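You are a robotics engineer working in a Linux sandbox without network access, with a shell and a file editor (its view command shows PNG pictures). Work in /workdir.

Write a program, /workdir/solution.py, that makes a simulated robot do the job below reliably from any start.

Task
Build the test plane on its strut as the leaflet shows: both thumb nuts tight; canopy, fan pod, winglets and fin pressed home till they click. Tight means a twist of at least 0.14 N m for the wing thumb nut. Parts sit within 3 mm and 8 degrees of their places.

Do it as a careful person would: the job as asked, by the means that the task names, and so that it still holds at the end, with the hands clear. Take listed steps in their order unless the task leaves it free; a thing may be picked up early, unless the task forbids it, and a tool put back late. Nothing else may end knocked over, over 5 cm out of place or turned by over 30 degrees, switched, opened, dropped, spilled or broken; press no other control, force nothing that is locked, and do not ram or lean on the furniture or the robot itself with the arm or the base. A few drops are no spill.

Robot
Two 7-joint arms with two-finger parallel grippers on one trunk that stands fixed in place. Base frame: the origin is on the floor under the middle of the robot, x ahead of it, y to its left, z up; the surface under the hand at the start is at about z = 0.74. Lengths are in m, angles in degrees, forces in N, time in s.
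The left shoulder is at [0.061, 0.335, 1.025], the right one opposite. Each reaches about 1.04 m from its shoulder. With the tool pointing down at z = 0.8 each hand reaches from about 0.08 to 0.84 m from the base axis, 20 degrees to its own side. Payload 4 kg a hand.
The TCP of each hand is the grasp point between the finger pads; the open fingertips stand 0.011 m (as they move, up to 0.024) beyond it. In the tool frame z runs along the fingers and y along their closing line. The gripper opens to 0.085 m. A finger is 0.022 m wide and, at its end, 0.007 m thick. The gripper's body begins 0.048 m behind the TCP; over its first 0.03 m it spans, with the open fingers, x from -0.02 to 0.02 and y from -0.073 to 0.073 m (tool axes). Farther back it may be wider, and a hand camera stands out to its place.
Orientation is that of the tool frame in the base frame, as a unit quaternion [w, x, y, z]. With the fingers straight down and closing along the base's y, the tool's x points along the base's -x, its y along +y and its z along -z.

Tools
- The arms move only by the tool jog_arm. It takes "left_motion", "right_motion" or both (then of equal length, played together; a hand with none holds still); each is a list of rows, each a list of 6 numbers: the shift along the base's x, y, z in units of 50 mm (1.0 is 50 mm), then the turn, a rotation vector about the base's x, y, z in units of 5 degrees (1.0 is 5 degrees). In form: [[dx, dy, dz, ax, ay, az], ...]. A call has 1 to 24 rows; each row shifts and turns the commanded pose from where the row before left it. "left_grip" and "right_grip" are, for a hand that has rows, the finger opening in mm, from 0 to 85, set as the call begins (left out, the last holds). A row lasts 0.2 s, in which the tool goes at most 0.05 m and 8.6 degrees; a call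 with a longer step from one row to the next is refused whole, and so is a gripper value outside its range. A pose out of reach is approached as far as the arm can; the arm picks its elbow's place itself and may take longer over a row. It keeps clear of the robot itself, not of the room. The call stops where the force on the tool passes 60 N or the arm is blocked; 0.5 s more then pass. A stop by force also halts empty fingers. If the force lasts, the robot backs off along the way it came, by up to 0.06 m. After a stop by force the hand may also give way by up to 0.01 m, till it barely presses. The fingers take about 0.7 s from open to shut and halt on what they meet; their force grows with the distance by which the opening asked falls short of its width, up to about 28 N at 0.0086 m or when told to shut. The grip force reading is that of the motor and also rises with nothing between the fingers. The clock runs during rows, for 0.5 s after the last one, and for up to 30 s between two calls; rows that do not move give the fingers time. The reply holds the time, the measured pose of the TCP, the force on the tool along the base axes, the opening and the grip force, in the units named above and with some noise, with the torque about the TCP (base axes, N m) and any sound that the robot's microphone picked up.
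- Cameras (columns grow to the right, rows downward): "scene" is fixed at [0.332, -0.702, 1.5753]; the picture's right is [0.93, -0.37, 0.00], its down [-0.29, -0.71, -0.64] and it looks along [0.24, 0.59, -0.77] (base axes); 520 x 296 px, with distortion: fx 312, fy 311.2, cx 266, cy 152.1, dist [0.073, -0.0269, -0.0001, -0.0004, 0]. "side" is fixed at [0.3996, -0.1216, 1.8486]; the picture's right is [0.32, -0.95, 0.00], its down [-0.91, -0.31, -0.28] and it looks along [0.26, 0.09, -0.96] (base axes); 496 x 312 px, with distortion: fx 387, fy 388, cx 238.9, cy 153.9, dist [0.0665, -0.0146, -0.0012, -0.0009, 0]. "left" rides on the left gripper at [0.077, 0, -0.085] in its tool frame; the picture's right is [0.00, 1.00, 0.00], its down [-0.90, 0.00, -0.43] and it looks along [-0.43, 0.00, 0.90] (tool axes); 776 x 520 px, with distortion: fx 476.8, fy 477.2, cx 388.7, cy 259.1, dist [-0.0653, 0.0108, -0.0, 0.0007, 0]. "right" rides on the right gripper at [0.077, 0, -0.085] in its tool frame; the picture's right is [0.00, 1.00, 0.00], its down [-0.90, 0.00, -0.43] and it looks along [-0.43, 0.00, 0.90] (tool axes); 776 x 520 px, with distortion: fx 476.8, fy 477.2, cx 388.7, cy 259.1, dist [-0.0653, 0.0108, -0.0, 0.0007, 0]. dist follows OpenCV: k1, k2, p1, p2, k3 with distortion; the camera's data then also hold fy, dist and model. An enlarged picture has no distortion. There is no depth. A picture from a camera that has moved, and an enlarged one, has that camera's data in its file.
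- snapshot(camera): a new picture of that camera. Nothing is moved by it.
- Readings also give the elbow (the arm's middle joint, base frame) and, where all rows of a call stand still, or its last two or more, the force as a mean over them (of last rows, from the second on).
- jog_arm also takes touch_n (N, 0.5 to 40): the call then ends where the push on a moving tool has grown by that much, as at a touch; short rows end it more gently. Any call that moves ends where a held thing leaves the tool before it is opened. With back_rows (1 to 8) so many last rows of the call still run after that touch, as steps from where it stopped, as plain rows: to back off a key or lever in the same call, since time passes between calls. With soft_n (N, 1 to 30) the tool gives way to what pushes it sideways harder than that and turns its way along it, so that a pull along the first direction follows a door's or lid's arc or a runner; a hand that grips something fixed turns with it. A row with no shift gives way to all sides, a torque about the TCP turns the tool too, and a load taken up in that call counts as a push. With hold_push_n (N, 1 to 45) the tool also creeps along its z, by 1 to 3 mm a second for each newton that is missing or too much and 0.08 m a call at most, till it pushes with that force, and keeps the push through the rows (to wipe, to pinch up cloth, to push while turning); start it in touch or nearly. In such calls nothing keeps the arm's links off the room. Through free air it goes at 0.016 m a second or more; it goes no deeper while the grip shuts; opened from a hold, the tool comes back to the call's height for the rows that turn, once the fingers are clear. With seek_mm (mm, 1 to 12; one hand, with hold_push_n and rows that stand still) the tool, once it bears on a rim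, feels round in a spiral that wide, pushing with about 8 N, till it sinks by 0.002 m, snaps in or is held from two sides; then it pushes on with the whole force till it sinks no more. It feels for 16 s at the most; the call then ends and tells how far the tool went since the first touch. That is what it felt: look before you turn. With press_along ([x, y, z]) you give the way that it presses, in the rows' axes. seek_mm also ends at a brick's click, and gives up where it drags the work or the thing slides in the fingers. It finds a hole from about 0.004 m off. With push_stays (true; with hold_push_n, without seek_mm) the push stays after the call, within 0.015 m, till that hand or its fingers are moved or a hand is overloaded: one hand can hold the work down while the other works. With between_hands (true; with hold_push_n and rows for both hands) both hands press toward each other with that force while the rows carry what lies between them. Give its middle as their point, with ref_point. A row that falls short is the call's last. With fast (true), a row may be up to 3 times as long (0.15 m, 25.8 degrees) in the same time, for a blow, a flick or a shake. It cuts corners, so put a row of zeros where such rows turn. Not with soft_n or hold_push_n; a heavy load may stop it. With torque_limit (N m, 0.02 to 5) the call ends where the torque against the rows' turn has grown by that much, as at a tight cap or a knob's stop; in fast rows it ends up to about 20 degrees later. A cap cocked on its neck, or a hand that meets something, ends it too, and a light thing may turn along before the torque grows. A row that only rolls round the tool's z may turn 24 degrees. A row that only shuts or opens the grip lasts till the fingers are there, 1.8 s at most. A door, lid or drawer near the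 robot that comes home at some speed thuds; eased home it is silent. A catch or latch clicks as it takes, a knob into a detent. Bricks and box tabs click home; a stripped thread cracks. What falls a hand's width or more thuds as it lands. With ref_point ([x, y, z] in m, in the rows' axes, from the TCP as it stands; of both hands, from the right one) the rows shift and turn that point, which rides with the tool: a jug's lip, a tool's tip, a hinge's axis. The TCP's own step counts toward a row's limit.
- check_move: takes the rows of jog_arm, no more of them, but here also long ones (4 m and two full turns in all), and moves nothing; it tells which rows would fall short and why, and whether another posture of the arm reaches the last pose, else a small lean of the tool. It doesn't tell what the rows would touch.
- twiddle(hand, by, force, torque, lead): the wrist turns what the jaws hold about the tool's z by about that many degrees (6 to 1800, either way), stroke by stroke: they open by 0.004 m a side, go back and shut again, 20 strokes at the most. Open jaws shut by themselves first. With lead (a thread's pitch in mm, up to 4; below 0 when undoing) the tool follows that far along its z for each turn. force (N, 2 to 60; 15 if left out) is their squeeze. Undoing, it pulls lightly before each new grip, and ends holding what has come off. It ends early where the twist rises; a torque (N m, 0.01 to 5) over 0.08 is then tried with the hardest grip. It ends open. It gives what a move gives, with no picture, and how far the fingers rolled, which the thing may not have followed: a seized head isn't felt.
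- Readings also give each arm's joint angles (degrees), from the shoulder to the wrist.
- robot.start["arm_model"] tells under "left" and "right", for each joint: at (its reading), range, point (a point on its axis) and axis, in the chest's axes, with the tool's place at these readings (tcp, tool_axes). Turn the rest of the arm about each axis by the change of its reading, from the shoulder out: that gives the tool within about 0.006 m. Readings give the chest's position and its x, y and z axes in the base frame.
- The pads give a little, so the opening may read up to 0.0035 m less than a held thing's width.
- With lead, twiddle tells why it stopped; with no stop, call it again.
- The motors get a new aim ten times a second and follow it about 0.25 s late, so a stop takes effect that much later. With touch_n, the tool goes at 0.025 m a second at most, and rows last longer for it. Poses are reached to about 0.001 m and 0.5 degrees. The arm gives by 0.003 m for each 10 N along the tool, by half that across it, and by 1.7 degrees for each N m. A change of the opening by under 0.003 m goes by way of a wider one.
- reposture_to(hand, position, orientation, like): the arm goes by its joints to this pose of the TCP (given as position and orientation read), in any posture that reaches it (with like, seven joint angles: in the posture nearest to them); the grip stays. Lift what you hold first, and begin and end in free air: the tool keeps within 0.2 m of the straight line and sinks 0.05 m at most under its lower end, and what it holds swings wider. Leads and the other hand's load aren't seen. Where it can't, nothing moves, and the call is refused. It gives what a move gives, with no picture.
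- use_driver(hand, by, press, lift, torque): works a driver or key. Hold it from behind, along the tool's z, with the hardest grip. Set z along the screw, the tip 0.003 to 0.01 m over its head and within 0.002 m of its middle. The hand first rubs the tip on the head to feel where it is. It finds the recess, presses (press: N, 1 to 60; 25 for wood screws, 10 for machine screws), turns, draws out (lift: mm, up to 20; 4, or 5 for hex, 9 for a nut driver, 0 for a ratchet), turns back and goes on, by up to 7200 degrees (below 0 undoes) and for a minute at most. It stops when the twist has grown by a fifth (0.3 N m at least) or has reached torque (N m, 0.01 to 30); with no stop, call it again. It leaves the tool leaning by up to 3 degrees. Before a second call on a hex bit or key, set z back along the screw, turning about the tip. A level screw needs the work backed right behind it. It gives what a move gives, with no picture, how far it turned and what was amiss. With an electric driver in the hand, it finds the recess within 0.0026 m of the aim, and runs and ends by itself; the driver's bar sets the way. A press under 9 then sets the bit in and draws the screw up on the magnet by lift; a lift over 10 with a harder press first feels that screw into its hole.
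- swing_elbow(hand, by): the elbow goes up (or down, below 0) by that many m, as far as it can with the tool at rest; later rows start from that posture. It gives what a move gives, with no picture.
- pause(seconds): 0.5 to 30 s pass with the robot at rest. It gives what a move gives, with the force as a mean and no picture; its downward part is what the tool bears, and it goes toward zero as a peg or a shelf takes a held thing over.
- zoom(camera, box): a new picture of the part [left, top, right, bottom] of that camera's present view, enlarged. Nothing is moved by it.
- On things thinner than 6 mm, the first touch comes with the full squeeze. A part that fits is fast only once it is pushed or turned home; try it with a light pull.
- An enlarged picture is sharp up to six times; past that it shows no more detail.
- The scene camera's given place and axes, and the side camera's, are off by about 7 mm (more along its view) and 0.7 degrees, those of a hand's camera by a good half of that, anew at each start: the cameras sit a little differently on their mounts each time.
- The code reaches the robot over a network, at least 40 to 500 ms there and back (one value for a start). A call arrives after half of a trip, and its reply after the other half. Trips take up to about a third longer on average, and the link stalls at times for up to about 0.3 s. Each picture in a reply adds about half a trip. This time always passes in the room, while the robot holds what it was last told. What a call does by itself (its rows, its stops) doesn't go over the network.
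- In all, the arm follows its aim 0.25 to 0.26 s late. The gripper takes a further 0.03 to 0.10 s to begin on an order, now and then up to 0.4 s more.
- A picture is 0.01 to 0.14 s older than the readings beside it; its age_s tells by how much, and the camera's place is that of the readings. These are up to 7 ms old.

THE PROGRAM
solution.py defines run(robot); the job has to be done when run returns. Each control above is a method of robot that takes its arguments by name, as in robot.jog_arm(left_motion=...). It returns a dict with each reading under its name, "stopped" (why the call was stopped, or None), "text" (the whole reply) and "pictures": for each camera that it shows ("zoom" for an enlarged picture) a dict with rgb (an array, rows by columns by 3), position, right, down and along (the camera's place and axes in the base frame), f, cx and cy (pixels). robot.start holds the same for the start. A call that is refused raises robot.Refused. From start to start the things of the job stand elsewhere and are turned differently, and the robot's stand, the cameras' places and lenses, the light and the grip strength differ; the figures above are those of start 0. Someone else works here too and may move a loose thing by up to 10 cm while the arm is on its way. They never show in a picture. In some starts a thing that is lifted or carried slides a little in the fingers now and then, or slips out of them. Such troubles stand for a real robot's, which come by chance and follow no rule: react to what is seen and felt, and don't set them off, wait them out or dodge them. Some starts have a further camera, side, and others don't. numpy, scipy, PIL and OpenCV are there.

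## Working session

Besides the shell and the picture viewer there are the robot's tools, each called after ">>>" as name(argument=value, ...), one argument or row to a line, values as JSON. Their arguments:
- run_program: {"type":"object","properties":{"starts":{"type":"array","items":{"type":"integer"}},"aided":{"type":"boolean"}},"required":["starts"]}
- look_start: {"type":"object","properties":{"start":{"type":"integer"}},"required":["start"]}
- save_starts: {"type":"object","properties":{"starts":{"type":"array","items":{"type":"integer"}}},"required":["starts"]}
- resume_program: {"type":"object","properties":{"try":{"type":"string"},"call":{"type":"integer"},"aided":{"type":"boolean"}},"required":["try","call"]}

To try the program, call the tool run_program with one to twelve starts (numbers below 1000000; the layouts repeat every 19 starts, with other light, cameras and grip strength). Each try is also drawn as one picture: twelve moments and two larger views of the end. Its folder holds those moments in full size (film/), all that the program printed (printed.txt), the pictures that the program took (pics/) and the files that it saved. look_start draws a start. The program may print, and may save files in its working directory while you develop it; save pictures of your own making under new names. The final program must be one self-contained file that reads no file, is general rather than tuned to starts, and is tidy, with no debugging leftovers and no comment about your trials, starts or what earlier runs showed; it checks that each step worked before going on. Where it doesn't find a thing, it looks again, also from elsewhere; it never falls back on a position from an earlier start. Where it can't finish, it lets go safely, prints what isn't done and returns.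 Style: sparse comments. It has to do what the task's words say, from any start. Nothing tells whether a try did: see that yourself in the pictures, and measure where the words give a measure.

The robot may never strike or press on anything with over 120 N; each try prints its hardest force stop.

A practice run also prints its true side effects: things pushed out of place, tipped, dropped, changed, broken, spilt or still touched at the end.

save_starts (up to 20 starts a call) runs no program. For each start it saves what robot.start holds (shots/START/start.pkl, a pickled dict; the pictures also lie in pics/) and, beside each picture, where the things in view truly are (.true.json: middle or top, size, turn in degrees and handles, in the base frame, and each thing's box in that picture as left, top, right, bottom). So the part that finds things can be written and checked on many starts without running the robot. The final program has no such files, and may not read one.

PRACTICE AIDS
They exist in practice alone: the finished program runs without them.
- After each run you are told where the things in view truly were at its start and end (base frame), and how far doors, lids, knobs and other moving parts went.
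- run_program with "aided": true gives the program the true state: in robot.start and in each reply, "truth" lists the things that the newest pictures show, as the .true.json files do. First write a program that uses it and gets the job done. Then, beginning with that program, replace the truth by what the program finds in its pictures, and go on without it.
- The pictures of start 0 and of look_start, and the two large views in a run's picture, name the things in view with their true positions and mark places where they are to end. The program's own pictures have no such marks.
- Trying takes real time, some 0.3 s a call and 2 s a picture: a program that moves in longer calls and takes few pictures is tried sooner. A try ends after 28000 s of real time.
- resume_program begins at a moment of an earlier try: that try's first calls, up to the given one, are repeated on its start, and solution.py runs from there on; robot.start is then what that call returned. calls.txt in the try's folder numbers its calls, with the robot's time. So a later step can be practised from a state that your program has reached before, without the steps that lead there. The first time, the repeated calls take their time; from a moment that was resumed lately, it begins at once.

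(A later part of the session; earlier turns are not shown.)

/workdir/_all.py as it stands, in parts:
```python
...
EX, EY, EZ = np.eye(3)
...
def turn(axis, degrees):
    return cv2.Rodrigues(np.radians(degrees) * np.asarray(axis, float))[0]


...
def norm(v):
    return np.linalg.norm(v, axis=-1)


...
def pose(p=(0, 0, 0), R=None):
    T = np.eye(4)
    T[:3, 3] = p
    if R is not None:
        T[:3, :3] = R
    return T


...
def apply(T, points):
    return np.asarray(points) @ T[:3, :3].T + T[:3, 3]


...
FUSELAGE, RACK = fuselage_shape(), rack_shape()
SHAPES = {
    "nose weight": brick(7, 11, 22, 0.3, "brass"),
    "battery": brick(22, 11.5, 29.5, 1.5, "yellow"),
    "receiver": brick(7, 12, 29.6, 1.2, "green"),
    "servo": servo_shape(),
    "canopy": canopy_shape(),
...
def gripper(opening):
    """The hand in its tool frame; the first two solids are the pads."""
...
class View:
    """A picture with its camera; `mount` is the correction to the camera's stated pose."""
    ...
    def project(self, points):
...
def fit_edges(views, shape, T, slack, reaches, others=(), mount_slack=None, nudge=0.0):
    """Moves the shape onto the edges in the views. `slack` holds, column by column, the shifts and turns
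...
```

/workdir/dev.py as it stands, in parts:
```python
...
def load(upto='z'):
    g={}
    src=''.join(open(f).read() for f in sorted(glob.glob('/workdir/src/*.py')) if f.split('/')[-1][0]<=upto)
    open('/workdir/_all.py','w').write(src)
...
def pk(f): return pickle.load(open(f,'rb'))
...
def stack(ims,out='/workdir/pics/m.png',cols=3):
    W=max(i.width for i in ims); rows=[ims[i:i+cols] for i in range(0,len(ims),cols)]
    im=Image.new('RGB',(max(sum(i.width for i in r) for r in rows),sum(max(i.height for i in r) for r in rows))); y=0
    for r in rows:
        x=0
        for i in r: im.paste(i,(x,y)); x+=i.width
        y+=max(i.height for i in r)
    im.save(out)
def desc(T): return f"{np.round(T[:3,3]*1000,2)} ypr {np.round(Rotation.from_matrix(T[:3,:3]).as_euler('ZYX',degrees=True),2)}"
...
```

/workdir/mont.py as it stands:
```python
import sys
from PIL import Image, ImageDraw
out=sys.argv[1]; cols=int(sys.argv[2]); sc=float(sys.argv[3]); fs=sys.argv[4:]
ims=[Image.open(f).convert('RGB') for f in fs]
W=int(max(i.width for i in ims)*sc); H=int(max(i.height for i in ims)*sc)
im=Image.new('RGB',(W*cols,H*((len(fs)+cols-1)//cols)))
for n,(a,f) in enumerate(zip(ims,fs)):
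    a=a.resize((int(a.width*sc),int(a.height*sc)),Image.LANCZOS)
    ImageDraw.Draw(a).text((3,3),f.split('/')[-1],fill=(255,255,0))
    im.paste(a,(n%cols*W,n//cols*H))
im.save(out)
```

>>> run_program(
  starts=[2,5,8,12],
  aided=true,
)

```text
start 2: the program ran to its end; ended at 68 s after 28 calls; force stops 0; side effects: none; picture: runs/018_start2/film.png
truly, at the start (base frame, m): nose weight middle [0.757, 0.115, 0.751], turned -5.0 degrees; flight battery middle [0.601, 0.069, 0.755], turned -9.0 degrees; receiver middle [0.727, 0.057, 0.755], turned 129.0 degrees; tail servo middle [0.356, 0.083, 0.755], turned -99.0 degrees; tail servo middle [0.498, 0.296, 0.755], turned -128.0 degrees; main wing middle [0.471, 0.498, 0.752], turned 127.0 degrees; tailplane middle [0.667, 0.772, 0.753], turned -64.0 degrees; aerial middle [0.715, 0.165, 0.776], turned -90.0 degrees; canopy middle [0.7, 0.556, 0.752], turned -87.0 degrees; fan pod middle [0.512, -0.006, 0.763], turned -36.0 degrees; tail fin middle [0.585, 0.163, 0.779], turned -90.0 degrees; wing thumb nut middle [0.727, 0.275, 0.746], turned 143.0 degrees; wing thumb nut middle [0.662, 0.314, 0.746], turned 157.0 degrees; winglet middle [0.63, 0.162, 0.77], turned -90.0 degrees; winglet middle [0.673, 0.162, 0.77], turned -90.0 degrees
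truly, at the end (base frame, m): nose weight middle [0.757, 0.115, 0.751], turned -5.0 degrees; flight battery middle [0.601, 0.069, 0.755], turned -9.0 degrees; receiver middle [0.727, 0.057, 0.755], turned 129.0 degrees; tail servo middle [0.356, 0.083, 0.755], turned -99.0 degrees; tail servo middle [0.498, 0.296, 0.755], turned -128.0 degrees; main wing middle [0.471, 0.498, 0.752], turned 127.0 degrees; tailplane middle [0.667, 0.772, 0.753], turned -64.0 degrees; aerial middle [0.715, 0.165, 0.776], turned -90.0 degrees; canopy middle [0.7, 0.556, 0.752], turned -87.0 degrees; fan pod middle [0.512, -0.006, 0.763], turned -36.0 degrees; tail fin middle [0.585, 0.163, 0.779], turned -90.0 degrees; wing thumb nut middle [0.727, 0.275, 0.746], turned 143.0 degrees; wing thumb nut middle [0.662, 0.314, 0.746], turned 157.0 degrees; winglet middle [0.63, 0.162, 0.77], turned -90.0 degrees; winglet middle [0.673, 0.162, 0.77], turned -90.0 degrees; sensor board middle [0.55, -0.265, 0.761], turned -90.0 degrees
lookout r 8.8 [ 586.9 -263.6 1130.9] [  0.  -25.2 180. ] d [0. 0. 0.] F [-0.5  0.6 -0.3] w 85.3 J3,7 [  2. -10.] elb -0.3185 []
lookout l 17.2 [ 586.9  263.8 1131. ] [  0.  -25.3 179.9] d [0. 0. 0.] F [ 0.4  1.7 -0.1] w 84.7 J3,7 [  3. -10.] elb 0.3188 []
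home l 19.8 [ 298.6  330.2 1055.4] [  -0.2   -0.5 -179.8] d [-0.9  0.1  0.3] F [-0.1 -0.4 -0.1] w 84.7 J3,7 [ 5. -1.] elb 0.3429 []
top r 22.5 [ 595.2  125.  1051.8] [  -1.4  -23.7 -176.3] d [-0.2  1.2  0.5] F [-0.1 -0.7  0. ] w 85.3 J3,7 [  0. -50.] elb -0.1211 []
cal r 25.8 [582.1 309.3 955.5] [ -66.4   19.2 -150.3] d [ 0.4 -0.4 -0.2] F [ 0.2  0.4 -0.1] w 85.3 J3,7 [   0. -120.] elb -0.0733 []
cal r 29.9 [592.3 392.  883.8] [  -1.   -30.2 -144.7] d [-0.3  0.7 -0.3] F [ 0.2 -0.7  0.1] w 85.3 J3,7 [ -7. -50.] elb -0.0367 []
cal r 34.1 [541.9 388.  986.6] [106.3 -27.  149.5] d [ 0.7 -0.5 -0. ] F [-0.8  0.8 -0.7] w 85.3 J3,7 [-16.  34.] elb -0.0512 []
cal r 37.8 [587.2 395.2 884. ] [172.2  21.4 145.5] d [-0.2 -0.9 -0.9] F [ 0.1 -0.6  0.3] w 85.3 J3,7 [-25. 114.] elb -0.0416 []
home r 44.8 [ 301.8 -329.3 1055.6] [  0.2  -0.2 180. ] d [1.4 0.5 0.5] F [-1.  0.  0.] w 85.3 J3,7 [32. -9.] elb -0.3898 []
top l 48.1 [ 616.9  740.5 1052.1] [  -0.2  -19.9 -179.6] d [ 0.5 -0.4 -0.4] F [-0.6 -0.8  0.3] w 84.7 J3,7 [19. 49.] elb 0.509 []
cal l 52.3 [ 605.4  392.1 1006.8] [-113.9   -0.2  179.9] d [ 1.2 -1.1  0.1] F [ 0. -1.  0.] w 84.7 J3,7 [ -1. 120.] elb 0.3665 []
cal l 56.0 [628.7 439.  904.6] [-3.390e+01  1.000e-01  1.799e+02] d [-0.2  0.5 -2.2] F [-0.3 -0.4 -1. ] w 84.7 J3,7 [16. 53.] elb 0.3489 []
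cal l 59.8 [ 655.4  484.4 1005.9] [ 5.610e+01 -1.000e-01  1.799e+02] d [ 1.1  0.2 -0.6] F [ 0.5 -1.   0.2] w 84.7 J3,7 [ 37. -29.] elb 0.3464 []
cal l 63.5 [621.6 443.9 905.5] [136.   0. 180.] d [ 0.  -0.3 -1.4] F [-0.3  0.2  0.6] w 84.7 J3,7 [ 52. -99.] elb 0.2668 []
home l 68.4 [ 300.   330.  1054.2] [ 3.000e-01  1.000e-01 -1.797e+02] d [ 0.2 -0.1 -0.6] F [ 0.2 -1.3  0. ] w 84.7 J3,7 [ 32. -10.] elb 0.3859 []

start 5: the program ran to its end; ended at 67 s after 27 calls; force stops 0; side effects: none; picture: runs/018_start5/film.png
truly, at the start (base frame, m): nose weight middle [0.707, -0.117, 0.751], turned 133.0 degrees; flight battery middle [0.748, -0.025, 0.755], turned -73.0 degrees; receiver middle [0.645, -0.126, 0.755], turned -30.0 degrees; tail servo middle [0.556, -0.325, 0.755], turned 93.0 degrees; tail servo middle [0.653, -0.315, 0.755], turned 83.0 degrees; main wing middle [0.542, 0.311, 0.761], turned 98.0 degrees; tailplane middle [0.562, 0.442, 0.742], turned -75.0 degrees; aerial middle [0.765, -0.185, 0.776], turned -90.0 degrees; canopy middle [0.576, -0.009, 0.752], turned 57.0 degrees; fan pod middle [0.497, -0.269, 0.763], turned -74.0 degrees; tail fin middle [0.635, -0.187, 0.779], turned -90.0 degrees; wing thumb nut middle [0.404, -0.169, 0.746], turned -173.0 degrees; winglet middle [0.68, -0.189, 0.77], turned -90.0 degrees; winglet middle [0.723, -0.189, 0.77], turned -90.0 degrees
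truly, at the end (base frame, m): nose weight middle [0.707, -0.117, 0.751], turned 133.0 degrees; flight battery middle [0.748, -0.025, 0.755], turned -73.0 degrees; receiver middle [0.645, -0.126, 0.755], turned -30.0 degrees; tail servo middle [0.556, -0.325, 0.755], turned 93.0 degrees; tail servo middle [0.653, -0.315, 0.755], turned 83.0 degrees; main wing middle [0.542, 0.311, 0.761], turned 98.0 degrees; tailplane middle [0.562, 0.442, 0.742], turned -75.0 degrees; aerial middle [0.765, -0.185, 0.776], turned -90.0 degrees; canopy middle [0.576, -0.009, 0.752], turned 57.0 degrees; fan pod middle [0.497, -0.269, 0.763], turned -74.0 degrees; tail fin middle [0.635, -0.187, 0.779], turned -90.0 degrees; wing thumb nut middle [0.404, -0.169, 0.746], turned -173.0 degrees; wing thumb nut middle [0.719, 0.187, 0.746], turned 112.0 degrees; winglet middle [0.68, -0.189, 0.77], turned -90.0 degrees; winglet middle [0.723, -0.189, 0.77], turned -90.0 degrees
lookout r 9.5 [ 587.  -263.6 1131.3] [  -0.2  -25.4 -179.8] d [0. 0. 0.] F [-0.8  0.1 -0.4] w 85.3 J3,7 [ -3. -12.] elb -0.3239 []
lookout l 18.4 [ 586.6  264.1 1130.8] [  -0.   -25.3 -179.9] d [0. 0. 0.] F [ 0.   0.1 -0.4] w 85.1 J3,7 [ -1. -11.] elb 0.3222 []
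home l 21.0 [ 300.9  328.7 1055.1] [-0.000e+00  1.000e-01  1.798e+02] d [ 0.6 -1.1  0.2] F [ 0.9  0.3 -0.1] w 85.1 J3,7 [ 2. -0.] elb 0.3404 []
top r 22.6 [ 616.2 -209.1 1052.4] [-1.000e-01 -2.000e+01  1.799e+02] d [-0.1 -0.1 -0.2] F [ 0.8  0.1 -1. ] w 85.3 J3,7 [ -1. -18.] elb -0.2975 []
cal r 26.1 [647.4  21.6 997.9] [ -89.9    5.5 -171.5] d [-0.5  0.5 -0.6] F [-0.1 -0.3  0.3] w 85.3 J3,7 [  14. -116.] elb -0.1492 []
cal r 29.9 [666.8  81.  907.5] [ -11.    -7.  -172.9] d [-0.3 -0.4  0.7] F [ 0.5  0.7 -0.1] w 85.3 J3,7 [  3. -44.] elb -0.1273 []
cal r 33.9 [ 629.7  105.2 1008.5] [ 81.3 -13.9 165.2] d [-0.3  0.3  0.4] F [0.2 0.4 0.3] w 85.3 J3,7 [-9. 38.] elb -0.1667 []
cal r 37.7 [658.2  84.  906.2] [159.    5.7 171.6] d [ 0.1 -0.1  0.6] F [-0.5 -0.1  1. ] w 85.3 J3,7 [-20. 118.] elb -0.158 []
home r 43.2 [ 299.2 -329.9 1055.4] [ 1.0e-01  2.0e-01 -1.8e+02] d [-0.7  0.   0.4] F [-1.1 -0.1  0.3] w 85.3 J3,7 [10. -2.] elb -0.351 []
top l 45.8 [ 617.6  390.8 1053.8] [ 1.00e-01 -1.99e+01  1.80e+02] d [ 1.  -0.2  0.9] F [0.6 0.  0. ] w 85.1 J3,7 [ 6. 11.] elb 0.3428 []
cal l 50.8 [ 631.8   62.3 1007.3] [-146.2   -0.   179.6] d [0.  0.1 0.5] F [-0.3 -0.8 -0.1] w 85.1 J3,7 [-21. 115.] elb 0.2295 []
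cal l 54.6 [676.6  85.8 907.4] [-6.630e+01 -1.000e-01 -1.799e+02] d [-0.3 -0.7  0.1] F [-0.4 -0.3  0.4] w 85.1 J3,7 [-8. 42.] elb 0.2221 []
cal l 58.6 [ 691.4  122.6 1011. ] [ 24.3  -7.1 172.7] d [-0.4 -1.   0.6] F [ 0.2  0.7 -0.3] w 85.1 J3,7 [  6. -39.] elb 0.2306 []
cal l 62.4 [672.6  94.8 908.5] [ 103.8   -0.  -179.7] d [-1.  -0.7  1. ] F [-0.4 -0.5  0.2] w 85.1 J3,7 [  20. -118.] elb 0.1745 []
home l 66.6 [ 300.3  328.8 1054.3] [-1.0e-01 -2.0e-01 -1.8e+02] d [ 0.2 -1.  -0.5] F [ 0.8  0.5 -0.3] w 85.1 J3,7 [11. -3.] elb 0.3518 []

start 8: the program ran to its end; ended at 67 s after 27 calls; force stops 0; side effects: none; picture: runs/018_start8/film.png
truly, at the start (base frame, m): nose weight middle [0.861, -0.191, 0.751], turned 38.0 degrees; flight battery middle [0.444, -0.424, 0.755], turned 86.0 degrees; receiver middle [0.546, -0.383, 0.755], turned 44.0 degrees; tail servo middle [0.453, -0.109, 0.755], turned -81.0 degrees; tail servo middle [0.646, -0.42, 0.755], turned 66.0 degrees; main wing middle [0.718, 0.181, 0.76], turned 1.0 degrees; tailplane middle [0.573, 0.364, 0.75], turned -98.0 degrees; aerial middle [0.715, -0.235, 0.776], turned -90.0 degrees; canopy middle [0.451, 0.16, 0.752], turned 180.0 degrees; fan pod middle [0.398, -0.126, 0.763], turned -107.0 degrees; tail fin middle [0.585, -0.237, 0.779], turned -90.0 degrees; wing thumb nut middle [0.505, -0.122, 0.746], turned 107.0 degrees; wing thumb nut middle [0.485, 0.096, 0.746], turned 96.0 degrees; winglet middle [0.63, -0.238, 0.77], turned -90.0 degrees; winglet middle [0.673, -0.238, 0.77], turned -90.0 degrees; sensor board middle [0.55, -0.665, 0.761], turned -90.0 degrees
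truly, at the end (base frame, m): nose weight middle [0.861, -0.191, 0.751], turned 38.0 degrees; flight battery middle [0.444, -0.424, 0.755], turned 86.0 degrees; receiver middle [0.546, -0.383, 0.755], turned 44.0 degrees; tail servo middle [0.453, -0.109, 0.755], turned -81.0 degrees; tail servo middle [0.646, -0.42, 0.755], turned 66.0 degrees; main wing middle [0.718, 0.181, 0.76], turned 1.0 degrees; tailplane middle [0.573, 0.364, 0.75], turned -98.0 degrees; aerial middle [0.715, -0.235, 0.776], turned -90.0 degrees; canopy middle [0.451, 0.16, 0.752], turned 180.0 degrees; fan pod middle [0.398, -0.126, 0.763], turned -107.0 degrees; tail fin middle [0.585, -0.237, 0.779], turned -90.0 degrees; wing thumb nut middle [0.505, -0.122, 0.746], turned 107.0 degrees; wing thumb nut middle [0.485, 0.096, 0.746], turned 96.0 degrees; winglet middle [0.63, -0.238, 0.77], turned -90.0 degrees; winglet middle [0.673, -0.238, 0.77], turned -90.0 degrees
lookout r 7.7 [ 587.2 -263.6 1130.8] [  0.2 -25.7 179.8] d [0. 0. 0.] F [-0.4  0.1 -0.1] w 85.1 J3,7 [ -2. -11.] elb -0.3242 []
lookout l 17.2 [ 586.5  263.8 1130.9] [ 1.000e-01 -2.540e+01 -1.799e+02] d [0. 0. 0.] F [-0.1 -0.1 -0.1] w 85.1 J3,7 [ -1. -11.] elb 0.3219 []
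home l 20.0 [ 300.4  330.  1053.9] [  0.   -0.2 179.8] d [ 0.4  0.1 -0.8] F [-0.6  0.5 -0.2] w 85.1 J3,7 [2. 0.] elb 0.3383 []
top r 21.4 [ 615.  -259.4 1052.2] [  -0.   -19.9 -179.9] d [-1.1 -0.3 -0.4] F [-0.2 -0.5 -0.4] w 85.1 J3,7 [ -2. -11.] elb -0.3158 []
cal r 25.2 [ 610.5  -20.3 1003. ] [ -91.8    3.2 -175.8] d [ 0.4 -0.4 -0.3] F [ 0.1  0.1 -0.5] w 85.1 J3,7 [  18. -114.] elb -0.1659 []
cal r 29.1 [623.2  34.9 908. ] [ -11.9   -3.2 -176.6] d [-0.1 -0.8  0.6] F [ 0.2 -0.8 -1.4] w 85.1 J3,7 [  3. -44.] elb -0.1491 []
cal r 33.3 [ 606.7   72.5 1011.4] [ 78.6  -6.8 172.9] d [-1. -1.  1.] F [ 0.5 -0.1 -0.1] w 85.1 J3,7 [-12.  38.] elb -0.1635 []
cal r 37.3 [620.5  42.6 908.3] [158.3  -0.  179.9] d [-0.1 -0.1  0.8] F [-0.2  0.3  0.6] w 85.1 J3,7 [-22. 118.] elb -0.1638 []
home r 43.0 [ 301.  -330.1 1055.2] [-0.000e+00 -1.000e-01 -1.799e+02] d [ 0.7 -0.   0.2] F [-0.1  0.1 -1.1] w 85.1 J3,7 [ 4. -1.] elb -0.3411 []
top l 45.7 [ 618.   339.2 1052.8] [  0.  -20.  179.9] d [ 1.3 -1.4  0.1] F [-0.2  0.5  0. ] w 85.1 J3,7 [4. 3.] elb 0.333 []
cal l 50.9 [ 579.    16.5 1006.1] [-1.520e+02 -1.000e-01 -1.798e+02] d [-0.1 -0.1 -0.4] F [ 0.2 -0.5  0. ] w 85.1 J3,7 [-28. 111.] elb 0.2302 []
cal l 54.8 [626.   36.5 907.5] [-72.    0.2 179.9] d [-0.4  0.   0.2] F [0.1 0.4 0.5] w 85.1 J3,7 [-12.  40.] elb 0.2054 []
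cal l 58.8 [ 658.4   64.1 1009.4] [ 18.   -3.6 176.4] d [-1.2 -0.3  0.2] F [-1.1 -0.5 -0.3] w 85.1 J3,7 [  4. -40.] elb 0.2019 []
cal l 62.7 [624.6  44.4 905.8] [9.770e+01 1.000e-01 1.799e+02] d [ 0.2 -1.  -1.2] F [0.6 0.8 0.1] w 85.1 J3,7 [  18. -117.] elb 0.1519 []
home l 66.8 [ 301.1  329.2 1056.2] [-1.0e-01 -1.0e-01 -1.8e+02] d [ 1.  -0.6  1. ] F [-0.2 -0.3 -1.1] w 85.1 J3,7 [13. -3.] elb 0.3506 []

start 12: the program ran to its end; ended at 81 s after 27 calls; force stops 0; side effects: none; picture: runs/018_start12/film.png
truly, at the start (base frame, m): nose weight middle [0.751, 0.014, 0.751], turned -135.0 degrees; flight battery middle [0.72, -0.385, 0.755], turned 9.0 degrees; receiver middle [0.512, -0.333, 0.755], turned -108.0 degrees; tail servo middle [0.407, -0.144, 0.755], turned 21.0 degrees; tail servo middle [0.57, -0.125, 0.755], turned 44.0 degrees; main wing middle [0.552, 0.099, 0.752], turned -144.0 degrees; tailplane middle [0.734, 0.435, 0.754], turned -90.0 degrees; aerial middle [0.765, -0.185, 0.776], turned -90.0 degrees; canopy middle [0.6, 0.513, 0.752], turned -168.0 degrees; fan pod middle [0.472, -0.22, 0.763], turned -55.0 degrees; tail fin middle [0.635, -0.187, 0.779], turned -90.0 degrees; wing thumb nut middle [0.605, -0.279, 0.746], turned -73.0 degrees; wing thumb nut middle [0.565, -0.075, 0.746], turned -157.0 degrees; winglet middle [0.68, -0.189, 0.77], turned -90.0 degrees; winglet middle [0.723, -0.189, 0.77], turned -90.0 degrees
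truly, at the end (base frame, m): nose weight middle [0.751, 0.014, 0.751], turned -135.0 degrees; flight battery middle [0.72, -0.385, 0.755], turned 9.0 degrees; receiver middle [0.512, -0.333, 0.755], turned -108.0 degrees; tail servo middle [0.407, -0.144, 0.755], turned 21.0 degrees; tail servo middle [0.57, -0.125, 0.755], turned 44.0 degrees; main wing middle [0.552, 0.099, 0.752], turned -144.0 degrees; tailplane middle [0.734, 0.435, 0.754], turned -90.0 degrees; aerial middle [0.765, -0.185, 0.776], turned -90.0 degrees; canopy middle [0.6, 0.513, 0.752], turned -168.0 degrees; fan pod middle [0.472, -0.22, 0.763], turned -55.0 degrees; tail fin middle [0.635, -0.187, 0.779], turned -90.0 degrees; wing thumb nut middle [0.605, -0.279, 0.746], turned -73.0 degrees; wing thumb nut middle [0.565, -0.075, 0.746], turned -157.0 degrees; winglet middle [0.68, -0.189, 0.77], turned -90.0 degrees; winglet middle [0.723, -0.189, 0.77], turned -90.0 degrees
lookout r 9.5 [ 586.8 -264.  1131.1] [   0.2  -25.2 -179.9] d [0. 0. 0.] F [ 0.  -0.5 -0.1] w 85.4 J3,7 [ -3. -11.] elb -0.324 []
lookout l 18.9 [ 587.1  264.2 1131.3] [  -0.2  -25.4 -179.9] d [0. 0. 0.] F [0.1 0.3 0.4] w 85.0 J3,7 [ -2. -11.] elb 0.3231 []
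home l 22.6 [ 298.6  327.9 1053.1] [ 0.000e+00  1.000e-01 -1.798e+02] d [-1.  -1.6 -1.4] F [0.3 0.7 0.3] w 85.0 J3,7 [ 1. -1.] elb 0.3369 []
top r 24.7 [ 616.1 -210.1 1051. ] [  -0.4  -20.1 -179.9] d [-0.2 -0.9 -1.3] F [-0.1  0.  -1.1] w 85.4 J3,7 [ -1. -18.] elb -0.296 []
cal r 29.4 [648.2  22.4 997.3] [ -90.5    5.6 -172.1] d [ 0.1  1.1 -1.1] F [-0.4  0.   0. ] w 85.4 J3,7 [  14. -117.] elb -0.1497 []
cal r 34.3 [667.1  82.3 907.1] [ -11.1   -7.2 -173.1] d [-0.   0.6  0.4] F [-0.3 -0.4  0.4] w 85.4 J3,7 [  3. -44.] elb -0.122 []
cal r 39.6 [ 629.2  105.6 1008.2] [ 81.2 -14.  165.5] d [-0.7  0.7  0.2] F [ 0.2 -1.3 -0.6] w 85.4 J3,7 [-9. 38.] elb -0.1685 []
cal r 44.4 [657.8  83.5 905.6] [158.7   5.5 171.6] d [-0.2 -0.5  0.1] F [0.  0.7 0.9] w 85.4 J3,7 [-20. 118.] elb -0.1604 []
home r 51.2 [ 298.6 -330.1 1055.4] [-1.0e-01  2.0e-01  1.8e+02] d [-1.   0.   0.4] F [-0.1 -1.   0.3] w 85.4 J3,7 [10. -2.] elb -0.3474 []
top l 54.2 [ 618.5  391.4 1052.5] [   0.3  -20.  -179.9] d [ 1.7  0.3 -0.1] F [-0.2  0.3  0.5] w 85.0 J3,7 [ 8. 12.] elb 0.3424 []
cal l 60.2 [ 631.4   62.2 1007.6] [-1.460e+02  1.000e-01  1.799e+02] d [-0.3  0.1  0.8] F [-1.1  0.8  0. ] w 85.0 J3,7 [-21. 114.] elb 0.2333 []
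cal l 65.1 [676.4  87.9 908.2] [-6.600e+01  1.000e-01  1.798e+02] d [-0.4  1.   0.7] F [-0.1 -0.1 -0.1] w 85.0 J3,7 [-8. 42.] elb 0.2232 []
cal l 70.3 [ 692.4  124.7 1011.9] [ 24.4  -7.1 172.8] d [0.5 0.6 1.4] F [0.8 0.6 0.3] w 85.0 J3,7 [  6. -39.] elb 0.2315 []
cal l 75.1 [674.2  96.2 906.9] [104.   -0.2 179.9] d [ 0.3  0.5 -0.3] F [ 0.7 -0.1  1.3] w 85.0 J3,7 [  19. -118.] elb 0.1762 []
home l 80.4 [ 298.3  333.1 1053.2] [-1.0e-01  1.0e-01  1.8e+02] d [-1.3  2.6 -1.4] F [-1.3  0.6  0.2] w 85.0 J3,7 [11. -2.] elb 0.3515 []
```

```bash
cd /workdir; ls runs | tail -4; cat runs/018*/printed.txt
```

```text
018_start12
018_start2
018_start5
018_start8
lookout r 9.5 [ 586.8 -264.  1131.1] [   0.2  -25.2 -179.9] d [0. 0. 0.] F [ 0.  -0.5 -0.1] w 85.4 J3,7 [ -3. -11.] elb -0.324 []
lookout l 18.9 [ 587.1  264.2 1131.3] [  -0.2  -25.4 -179.9] d [0. 0. 0.] F [0.1 0.3 0.4] w 85.0 J3,7 [ -2. -11.] elb 0.3231 []
home l 22.6 [ 298.6  327.9 1053.1] [ 0.000e+00  1.000e-01 -1.798e+02] d [-1.  -1.6 -1.4] F [0.3 0.7 0.3] w 85.0 J3,7 [ 1. -1.] elb 0.3369 []
top r 24.7 [ 616.1 -210.1 1051. ] [  -0.4  -20.1 -179.9] d [-0.2 -0.9 -1.3] F [-0.1  0.  -1.1] w 85.4 J3,7 [ -1. -18.] elb -0.296 []
cal r 29.4 [648.2  22.4 997.3] [ -90.5    5.6 -172.1] d [ 0.1  1.1 -1.1] F [-0.4  0.   0. ] w 85.4 J3,7 [  14. -117.] elb -0.1497 []
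cal r 34.3 [667.1  82.3 907.1] [ -11.1   -7.2 -173.1] d [-0.   0.6  0.4] F [-0.3 -0.4  0.4] w 85.4 J3,7 [  3. -44.] elb -0.122 []
cal r 39.6 [ 629.2  105.6 1008.2] [ 81.2 -14.  165.5] d [-0.7  0.7  0.2] F [ 0.2 -1.3 -0.6] w 85.4 J3,7 [-9. 38.] elb -0.1685 []
cal r 44.4 [657.8  83.5 905.6] [158.7   5.5 171.6] d [-0.2 -0.5  0.1] F [0.  0.7 0.9] w 85.4 J3,7 [-20. 118.] elb -0.1604 []
home r 51.2 [ 298.6 -330.1 1055.4] [-1.0e-01  2.0e-01  1.8e+02] d [-1.   0.   0.4] F [-0.1 -1.   0.3] w 85.4 J3,7 [10. -2.] elb -0.3474 []
top l 54.2 [ 618.5  391.4 1052.5] [   0.3  -20.  -179.9] d [ 1.7  0.3 -0.1] F [-0.2  0.3  0.5] w 85.0 J3,7 [ 8. 12.] elb 0.3424 []
cal l 60.2 [ 631.4   62.2 1007.6] [-1.460e+02  1.000e-01  1.799e+02] d [-0.3  0.1  0.8] F [-1.1  0.8  0. ] w 85.0 J3,7 [-21. 114.] elb 0.2333 []
cal l 65.1 [676.4  87.9 908.2] [-6.600e+01  1.000e-01  1.798e+02] d [-0.4  1.   0.7] F [-0.1 -0.1 -0.1] w 85.0 J3,7 [-8. 42.] elb 0.2232 []
cal l 70.3 [ 692.4  124.7 1011.9] [ 24.4  -7.1 172.8] d [0.5 0.6 1.4] F [0.8 0.6 0.3] w 85.0 J3,7 [  6. -39.] elb 0.2315 []
cal l 75.1 [674.2  96.2 906.9] [104.   -0.2 179.9] d [ 0.3  0.5 -0.3] F [ 0.7 -0.1  1.3] w 85.0 J3,7 [  19. -118.] elb 0.1762 []
home l 80.4 [ 298.3  333.1 1053.2] [-1.0e-01  1.0e-01  1.8e+02] d [-1.3  2.6 -1.4] F [-1.3  0.6  0.2] w 85.0 J3,7 [11. -2.] elb 0.3515 []
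lookout r 8.8 [ 586.9 -263.6 1130.9] [  0.  -25.2 180. ] d [0. 0. 0.] F [-0.5  0.6 -0.3] w 85.3 J3,7 [  2. -10.] elb -0.3185 []
lookout l 17.2 [ 586.9  263.8 1131. ] [  0.  -25.3 179.9] d [0. 0. 0.] F [ 0.4  1.7 -0.1] w 84.7 J3,7 [  3. -10.] elb 0.3188 []
home l 19.8 [ 298.6  330.2 1055.4] [  -0.2   -0.5 -179.8] d [-0.9  0.1  0.3] F [-0.1 -0.4 -0.1] w 84.7 J3,7 [ 5. -1.] elb 0.3429 []
top r 22.5 [ 595.2  125.  1051.8] [  -1.4  -23.7 -176.3] d [-0.2  1.2  0.5] F [-0.1 -0.7  0. ] w 85.3 J3,7 [  0. -50.] elb -0.1211 []
cal r 25.8 [582.1 309.3 955.5] [ -66.4   19.2 -150.3] d [ 0.4 -0.4 -0.2] F [ 0.2  0.4 -0.1] w 85.3 J3,7 [   0. -120.] elb -0.0733 []
cal r 29.9 [592.3 392.  883.8] [  -1.   -30.2 -144.7] d [-0.3  0.7 -0.3] F [ 0.2 -0.7  0.1] w 85.3 J3,7 [ -7. -50.] elb -0.0367 []
cal r 34.1 [541.9 388.  986.6] [106.3 -27.  149.5] d [ 0.7 -0.5 -0. ] F [-0.8  0.8 -0.7] w 85.3 J3,7 [-16.  34.] elb -0.0512 []
cal r 37.8 [587.2 395.2 884. ] [172.2  21.4 145.5] d [-0.2 -0.9 -0.9] F [ 0.1 -0.6  0.3] w 85.3 J3,7 [-25. 114.] elb -0.0416 []
home r 44.8 [ 301.8 -329.3 1055.6] [  0.2  -0.2 180. ] d [1.4 0.5 0.5] F [-1.  0.  0.] w 85.3 J3,7 [32. -9.] elb -0.3898 []
top l 48.1 [ 616.9  740.5 1052.1] [  -0.2  -19.9 -179.6] d [ 0.5 -0.4 -0.4] F [-0.6 -0.8  0.3] w 84.7 J3,7 [19. 49.] elb 0.509 []
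cal l 52.3 [ 605.4  392.1 1006.8] [-113.9   -0.2  179.9] d [ 1.2 -1.1  0.1] F [ 0. -1.  0.] w 84.7 J3,7 [ -1. 120.] elb 0.3665 []
cal l 56.0 [628.7 439.  904.6] [-3.390e+01  1.000e-01  1.799e+02] d [-0.2  0.5 -2.2] F [-0.3 -0.4 -1. ] w 84.7 J3,7 [16. 53.] elb 0.3489 []
cal l 59.8 [ 655.4  484.4 1005.9] [ 5.610e+01 -1.000e-01  1.799e+02] d [ 1.1  0.2 -0.6] F [ 0.5 -1.   0.2] w 84.7 J3,7 [ 37. -29.] elb 0.3464 []
cal l 63.5 [621.6 443.9 905.5] [136.   0. 180.] d [ 0.  -0.3 -1.4] F [-0.3  0.2  0.6] w 84.7 J3,7 [ 52. -99.] elb 0.2668 []
home l 68.4 [ 300.   330.  1054.2] [ 3.000e-01  1.000e-01 -1.797e+02] d [ 0.2 -0.1 -0.6] F [ 0.2 -1.3  0. ] w 84.7 J3,7 [ 32. -10.] elb 0.3859 []
lookout r 9.5 [ 587.  -263.6 1131.3] [  -0.2  -25.4 -179.8] d [0. 0. 0.] F [-0.8  0.1 -0.4] w 85.3 J3,7 [ -3. -12.] elb -0.3239 []
lookout l 18.4 [ 586.6  264.1 1130.8] [  -0.   -25.3 -179.9] d [0. 0. 0.] F [ 0.   0.1 -0.4] w 85.1 J3,7 [ -1. -11.] elb 0.3222 []
home l 21.0 [ 300.9  328.7 1055.1] [-0.000e+00  1.000e-01  1.798e+02] d [ 0.6 -1.1  0.2] F [ 0.9  0.3 -0.1] w 85.1 J3,7 [ 2. -0.] elb 0.3404 []
top r 22.6 [ 616.2 -209.1 1052.4] [-1.000e-01 -2.000e+01  1.799e+02] d [-0.1 -0.1 -0.2] F [ 0.8  0.1 -1. ] w 85.3 J3,7 [ -1. -18.] elb -0.2975 []
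cal r 26.1 [647.4  21.6 997.9] [ -89.9    5.5 -171.5] d [-0.5  0.5 -0.6] F [-0.1 -0.3  0.3] w 85.3 J3,7 [  14. -116.] elb -0.1492 []
cal r 29.9 [666.8  81.  907.5] [ -11.    -7.  -172.9] d [-0.3 -0.4  0.7] F [ 0.5  0.7 -0.1] w 85.3 J3,7 [  3. -44.] elb -0.1273 []
cal r 33.9 [ 629.7  105.2 1008.5] [ 81.3 -13.9 165.2] d [-0.3  0.3  0.4] F [0.2 0.4 0.3] w 85.3 J3,7 [-9. 38.] elb -0.1667 []
cal r 37.7 [658.2  84.  906.2] [159.    5.7 171.6] d [ 0.1 -0.1  0.6] F [-0.5 -0.1  1. ] w 85.3 J3,7 [-20. 118.] elb -0.158 []
home r 43.2 [ 299.2 -329.9 1055.4] [ 1.0e-01  2.0e-01 -1.8e+02] d [-0.7  0.   0.4] F [-1.1 -0.1  0.3] w 85.3 J3,7 [10. -2.] elb -0.351 []
top l 45.8 [ 617.6  390.8 1053.8] [ 1.00e-01 -1.99e+01  1.80e+02] d [ 1.  -0.2  0.9] F [0.6 0.  0. ] w 85.1 J3,7 [ 6. 11.] elb 0.3428 []
cal l 50.8 [ 631.8   62.3 1007.3] [-146.2   -0.   179.6] d [0.  0.1 0.5] F [-0.3 -0.8 -0.1] w 85.1 J3,7 [-21. 115.] elb 0.2295 []
cal l 54.6 [676.6  85.8 907.4] [-6.630e+01 -1.000e-01 -1.799e+02] d [-0.3 -0.7  0.1] F [-0.4 -0.3  0.4] w 85.1 J3,7 [-8. 42.] elb 0.2221 []
cal l 58.6 [ 691.4  122.6 1011. ] [ 24.3  -7.1 172.7] d [-0.4 -1.   0.6] F [ 0.2  0.7 -0.3] w 85.1 J3,7 [  6. -39.] elb 0.2306 []
cal l 62.4 [672.6  94.8 908.5] [ 103.8   -0.  -179.7] d [-1.  -0.7  1. ] F [-0.4 -0.5  0.2] w 85.1 J3,7 [  20. -118.] elb 0.1745 []
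home l 66.6 [ 300.3  328.8 1054.3] [-1.0e-01 -2.0e-01 -1.8e+02] d [ 0.2 -1.  -0.5] F [ 0.8  0.5 -0.3] w 85.1 J3,7 [11. -3.] elb 0.3518 []
lookout r 7.7 [ 587.2 -263.6 1130.8] [  0.2 -25.7 179.8] d [0. 0. 0.] F [-0.4  0.1 -0.1] w 85.1 J3,7 [ -2. -11.] elb -0.3242 []
lookout l 17.2 [ 586.5  263.8 1130.9] [ 1.000e-01 -2.540e+01 -1.799e+02] d [0. 0. 0.] F [-0.1 -0.1 -0.1] w 85.1 J3,7 [ -1. -11.] elb 0.3219 []
home l 20.0 [ 300.4  330.  1053.9] [  0.   -0.2 179.8] d [ 0.4  0.1 -0.8] F [-0.6  0.5 -0.2] w 85.1 J3,7 [2. 0.] elb 0.3383 []
top r 21.4 [ 615.  -259.4 1052.2] [  -0.   -19.9 -179.9] d [-1.1 -0.3 -0.4] F [-0.2 -0.5 -0.4] w 85.1 J3,7 [ -2. -11.] elb -0.3158 []
cal r 25.2 [ 610.5  -20.3 1003. ] [ -91.8    3.2 -175.8] d [ 0.4 -0.4 -0.3] F [ 0.1  0.1 -0.5] w 85.1 J3,7 [  18. -114.] elb -0.1659 []
cal r 29.1 [623.2  34.9 908. ] [ -11.9   -3.2 -176.6] d [-0.1 -0.8  0.6] F [ 0.2 -0.8 -1.4] w 85.1 J3,7 [  3. -44.] elb -0.1491 []
cal r 33.3 [ 606.7   72.5 1011.4] [ 78.6  -6.8 172.9] d [-1. -1.  1.] F [ 0.5 -0.1 -0.1] w 85.1 J3,7 [-12.  38.] elb -0.1635 []
cal r 37.3 [620.5  42.6 908.3] [158.3  -0.  179.9] d [-0.1 -0.1  0.8] F [-0.2  0.3  0.6] w 85.1 J3,7 [-22. 118.] elb -0.1638 []
home r 43.0 [ 301.  -330.1 1055.2] [-0.000e+00 -1.000e-01 -1.799e+02] d [ 0.7 -0.   0.2] F [-0.1  0.1 -1.1] w 85.1 J3,7 [ 4. -1.] elb -0.3411 []
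top l 45.7 [ 618.   339.2 1052.8] [  0.  -20.  179.9] d [ 1.3 -1.4  0.1] F [-0.2  0.5  0. ] w 85.1 J3,7 [4. 3.] elb 0.333 []
cal l 50.9 [ 579.    16.5 1006.1] [-1.520e+02 -1.000e-01 -1.798e+02] d [-0.1 -0.1 -0.4] F [ 0.2 -0.5  0. ] w 85.1 J3,7 [-28. 111.] elb 0.2302 []
cal l 54.8 [626.   36.5 907.5] [-72.    0.2 179.9] d [-0.4  0.   0.2] F [0.1 0.4 0.5] w 85.1 J3,7 [-12.  40.] elb 0.2054 []
cal l 58.8 [ 658.4   64.1 1009.4] [ 18.   -3.6 176.4] d [-1.2 -0.3  0.2] F [-1.1 -0.5 -0.3] w 85.1 J3,7 [  4. -40.] elb 0.2019 []
cal l 62.7 [624.6  44.4 905.8] [9.770e+01 1.000e-01 1.799e+02] d [ 0.2 -1.  -1.2] F [0.6 0.8 0.1] w 85.1 J3,7 [  18. -117.] elb 0.1519 []
home l 66.8 [ 301.1  329.2 1056.2] [-1.0e-01 -1.0e-01 -1.8e+02] d [ 1.  -0.6  1. ] F [-0.2 -0.3 -1.1] w 85.1 J3,7 [13. -3.] elb 0.3506 []
```

```bash
cd /workdir/runs && python3 ../mont.py ../pics/m.png 4 0.5 018_start2/{right_top0,left_top0,left_top1,left_cal0}.jpg 018_start5/{right_top0,left_top0,left_cal1,right_cal2}.jpg 018_start8/{right_top0,left_top0,left_cal2,right_cal3}.jpg 018_start12/{right_top0,left_top0,left_top1,right_cal0}.jpg
```

```text
(no output)
```

View /workdir/pics/m.png

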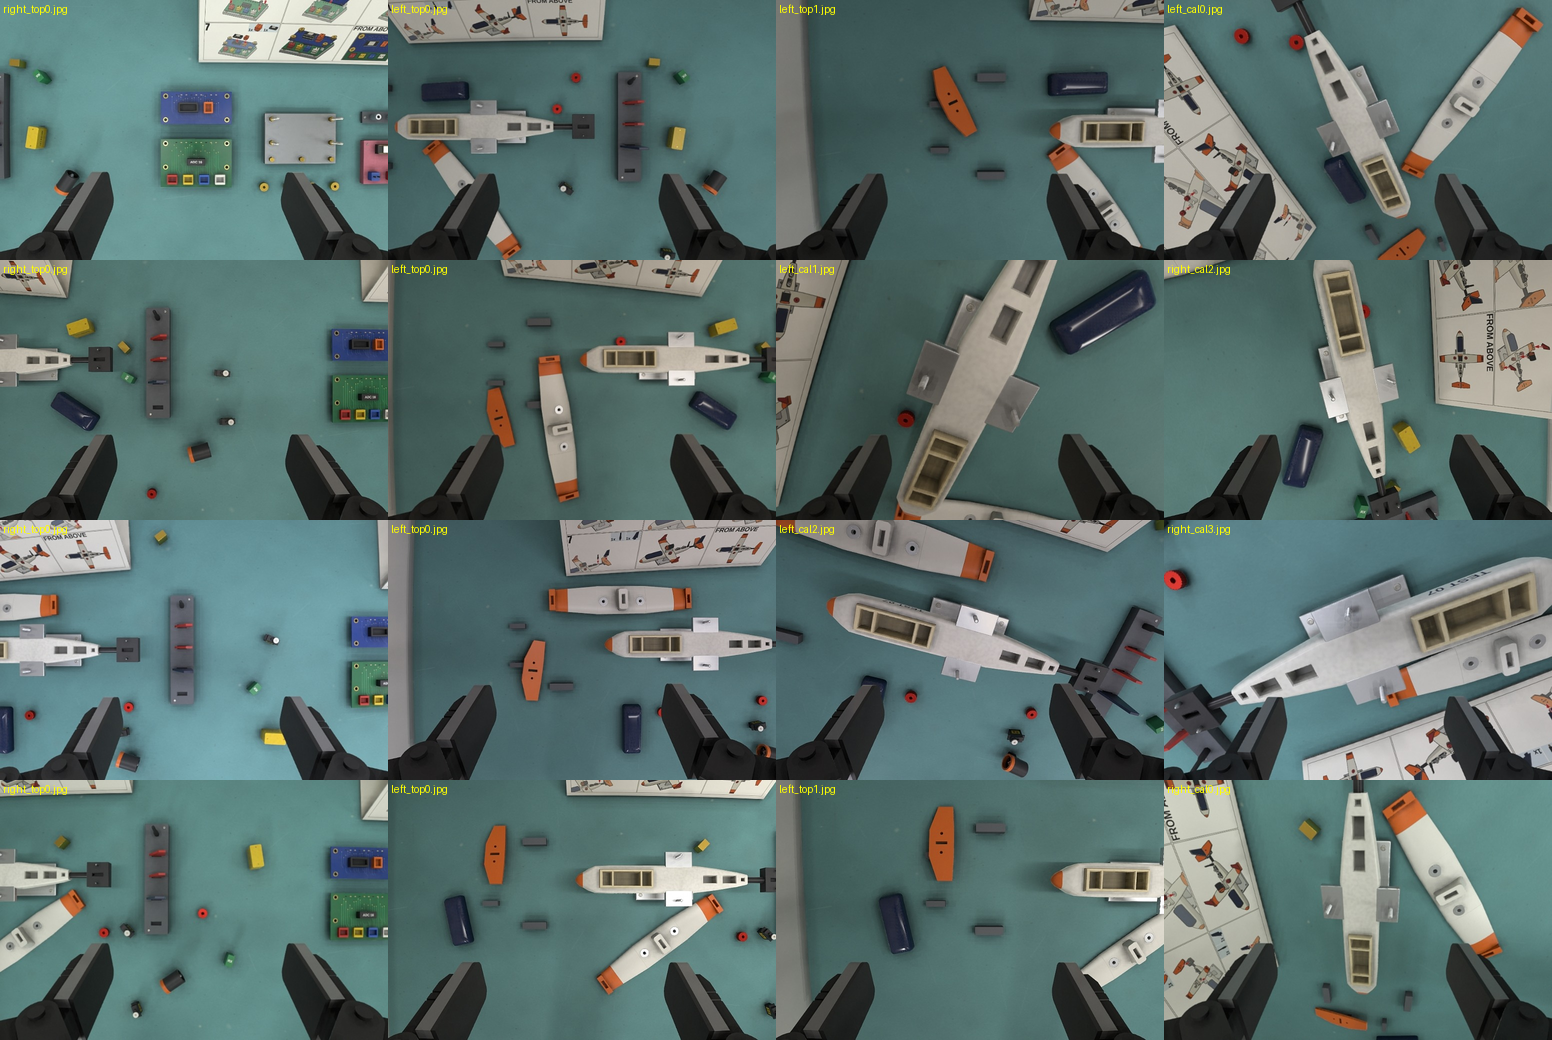

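```bash
cd /workdir && cat >> dev.py <<'EOF'
import json
NAMES={'nose weight':'nose weight','flight battery':'battery','receiver':'receiver','tail servo':'servo','main wing':'wing','tailplane':'tailplane','aerial':'aerial','canopy':'canopy','fan pod':'fan pod','tail fin':'fin','wing thumb nut':'thumb nut','winglet':'winglet'}
def load_views(folder,pat='*'):
    mounts={'left':np.eye(4),'right':np.eye(4)}; V={}
    for f in sorted(glob.glob(f'{folder}/{pat}.pkl')):
        n=f.split('/')[-1][:-4]
        if not n.startswith(('left','right')): continue
        d=pk(f); v=View(d,mounts[n.split('_')[0]]); v.tool=d['tool']; v.blockers=[(gripper(d['opening']),d['tool'])]; V[n]=v
    return V
def true_things(s):
    best=[]
    for f in glob.glob(f'/workdir/shots/{s%19}/pics/*.true.json'):
        t=json.load(open(f))['things']
        if len(t)>len(best): best=t
    out=[]
    for t in best:
        if t['name'] in NAMES:
            n=NAMES[t['name']]; R=turn(EZ,t['yaw']+180); out.append((n,pose(np.array(t['centre'])-R@SHAPES[n].middle,R),t['tilt']))
    fin=[t for t in best if 'fin' in t['name']][0]['centre']
    return out,pose([fin[0]+0.04,fin[1]+0.278,0.82],turn(EZ,90))
EOF
cat > g1.py <<'EOF'
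from dev import *
import matplotlib; matplotlib.use('Agg'); import matplotlib.pyplot as plt
S={}
for s in (2,5,8,12):
    V=load_views(f'runs/018_start{s}'); things,F=true_things(s)
    Fs={}
    for side in ('left','right'):
        vs=[v for n,v in V.items() if n.startswith(side)]
        f=fit_edges(vs,FUSELAGE,F,np.array([5e-3,5e-3,1e-3,1e-5,1e-5,.02]),[8,6,4,3,2,1.5,1,1],mount_slack=np.array([4e-3]*3+[.008]*3))
        print(s,side,desc(f.T),round(f.score,2),'mount',desc(vs[0].mount)); Fs[side]=f.T
    for n,v in V.items():
        r=v.rgb.astype(np.float32)+8; lg=np.log(r)
        m=(lg[...,1]-lg[...,0]>0.15)&(abs(lg[...,1]-lg[...,2])<0.25); mat=np.median(lg[m],0)
        d=lg-mat; feat=np.stack([d.mean(-1),d[...,0]-d[...,1],d[...,1]-d[...,2]],-1)
        S.setdefault('matabs',[]).append(np.exp(mat)[None]-8)
        items=[(SHAPES[k],T,k) for k,T,t in things if t==0]+[(FUSELAGE,Fs[n.split('_')[0]],'fus'),(RACK,F@pose([-.276,-.04+.0503-.0103*0+.04,-.08]),'rack')][:1]
        sol=[(norm(apply(T,so.corners.mean(0))-v.T[:3,3])-(1 if k=='fus' else 0)+(0.03 if so.colour=='white' and k=='fus' else 0),so,T,k) for sh,T,k in items for so in sh.solids]
        lab=np.zeros(v.rgb.shape[:2],np.uint8); keys=['mat']
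        for _,so,T,k in sorted(sol,key=lambda a:-a[0]):
            key=so.colour+('_'+k if so.colour in('black','white','orange') else '')
            if key not in keys: keys.append(key)
            cv2.fillConvexPoly(lab,cv2.convexHull(v.project(apply(T,so.corners)).round().astype(np.int32)),keys.index(key))
        lab[330:]=255
        for i,key in enumerate(keys):
            mm=cv2.erode((lab==i).astype(np.uint8),np.ones((3,3)))>0
            if key=='mat': mm&=m
            x=feat[mm]
            if len(x): S.setdefault(key,[]).append(x[np.random.permutation(len(x))[:300]])
print(np.vstack(S.pop('matabs')).round()[::4])
fig,ax=plt.subplots(1,2,figsize=(15,8))
for k in sorted(S):
    x=np.vstack(S[k]); print(f'{k:18}',len(x),*[np.percentile(x[:,i],[5,25,50,75,95]).round(2) for i in range(3)])
    ax[0].scatter(x[:,1],x[:,2],s=1,label=k); ax[1].scatter(x[:,1],x[:,0],s=1)
    ax[0].text(*np.median(x[:,1:],0),k); ax[1].text(*np.median(x[:,[1,0]],0),k)
plt.tight_layout(); plt.savefig('pics/m.png'); pickle.dump(S,open('colours.pkl','wb'))
EOF
python3 g1.py
```

```text
Traceback (most recent call last):
  File "/workdir/g1.py", line 2, in <module>
    import matplotlib; matplotlib.use('Agg'); import matplotlib.pyplot as plt
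    ^^^^^^^^^^^^^^^^^
ModuleNotFoundError: No module named 'matplotlib'
```

```bash
cd /workdir && sed -i '/matplotlib/d; /plt\./d; /ax\[0\]/d' g1.py && echo "pickle.dump(S,open('colours.pkl','wb'))" >> g1.py && python3 g1.py
```

```text
2 left [625.05 439.54 819.79] ypr [90.08 -0.   -0.  ] 0.0 mount [ 1.94 -2.17 -3.89] ypr [ 0.03 -0.06 -0.3 ]
2 right [624.25 440.58 818.95] ypr [90.11 -0.   -0.  ] 0.68 mount [-0.99  0.07  2.12] ypr [-0.19 -0.19 -0.01]
5 left [674.03  89.92 819.4 ] ypr [90.03 -0.    0.  ] 0.61 mount [-2.18 -1.02  0.54] ypr [0.01 0.08 0.09]
5 right [675.09  90.84 817.99] ypr [90.06  0.   -0.  ] 0.66 mount [-3.18 -1.22  3.12] ypr [-0.12 -0.04  0.03]
8 left [625.47  39.19 818.29] ypr [89.88  0.   -0.  ] 0.62 mount [2.9  3.04 0.27] ypr [ 0.47 -0.07  0.  ]
8 right [624.34  40.47 819.74] ypr [89.83  0.   -0.  ] 0.0 mount [-3.39 -2.92 -2.88] ypr [ 0.29  0.11 -0.05]
12 left [675.27  89.27 819.81] ypr [90.08  0.    0.  ] 0.65 mount [ 3.08 -3.37  8.24] ypr [-0.18  0.29 -0.21]
12 right [674.74  90.07 819.42] ypr [90.03  0.   -0.  ] 0.64 mount [-1.79  4.36  1.94] ypr [-0.08  0.09 -0.13]
[[ 78. 111. 110.]
 [ 77. 110. 109.]
 [ 83. 121. 119.]
 [ 69.  96.  91.]
 [ 70.  96.  91.]
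 [ 81. 112. 107.]
 [ 73. 103. 107.]
 [ 71.  99. 102.]
 [ 92. 131. 137.]
 [ 88. 124. 120.]
 [ 81. 114. 111.]
 [ 85. 123. 118.]]
black_aerial       2206 [-1.52 -1.17 -1.03 -0.92 -0.54] [0.2  0.27 0.29 0.31 0.33] [-0.07 -0.04 -0.03 -0.02  0.  ]
black_fus          7543 [-1.19 -0.8  -0.6  -0.48 -0.12] [0.17 0.3  0.32 0.34 0.35] [-0.04 -0.03 -0.02 -0.01  0.02]
black_servo        3263 [-1.53 -1.05 -0.77 -0.57 -0.34] [0.06 0.18 0.29 0.32 0.37] [-0.04 -0.02 -0.01  0.02  0.56]
brass              5892 [-0.83 -0.65 -0.29  0.05  0.39] [0.07 0.17 0.36 0.5  0.53] [0.09 0.51 0.72 0.81 0.84]
green              2504 [-1.07 -0.86 -0.47 -0.18  0.17] [-0.56 -0.44 -0.29 -0.18  0.1 ] [0.11 0.25 0.32 0.36 0.4 ]
mat                14400 [-0.31 -0.1  -0.01  0.05  0.16] [-0.02 -0.01  0.    0.01  0.03] [-0.01 -0.01 -0.    0.    0.01]
metal              14100 [-0.18  0.13  0.31  0.56  0.85] [0.23 0.31 0.32 0.33 0.35] [-0.03 -0.01  0.    0.01  0.04]
navy               8793 [-1.34 -1.   -0.78 -0.63 -0.21] [-0.09  0.06  0.21  0.25  0.31] [-0.4  -0.34 -0.28 -0.21 -0.09]
orange_fan pod     6 [-1.2  -1.16 -1.12 -1.08 -1.06] [0.93 0.95 0.97 1.   1.  ] [0.36 0.39 0.42 0.47 0.49]
orange_fus         2981 [-0.38 -0.23 -0.03  0.37  0.52] [0.32 0.34 0.8  1.   1.01] [0.03 0.05 0.38 0.68 0.72]
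orange_tailplane   900 [-0.94 -0.23 -0.19 -0.14 -0.05] [0.77 0.97 1.   1.01 1.04] [0.34 0.59 0.66 0.72 0.8 ]
orange_wing        5700 [-0.9  -0.28 -0.13  0.04  0.22] [0.68 0.93 0.96 1.01 1.12] [0.24 0.49 0.58 0.69 0.95]
red                7499 [-1.37 -0.78 -0.6  -0.4  -0.1 ] [0.53 1.14 1.36 1.62 1.75] [-0.02  0.03  0.09  0.16  0.22]
white_fus          14100 [-0.19  0.4   0.51  0.59  0.72] [0.31 0.33 0.34 0.35 0.36] [0.02 0.03 0.03 0.04 0.06]
white_servo        1869 [-0.23  0.44  0.58  0.62  0.73] [0.26 0.32 0.34 0.34 0.35] [0.01 0.03 0.03 0.04 0.04]
white_wing         5978 [-0.12  0.42  0.54  0.65  0.73] [0.31 0.33 0.34 0.34 0.5 ] [0.02 0.03 0.03 0.04 0.11]
wood               9601 [-0.83 -0.46 -0.11  0.3   0.53] [0.37 0.39 0.4  0.42 0.45] [0.15 0.18 0.2  0.25 0.33]
yellow             3656 [-0.65 -0.3   0.06  0.18  0.29] [0.33 0.43 0.46 0.48 0.49] [0.51 0.7  0.94 1.1  1.25]
```

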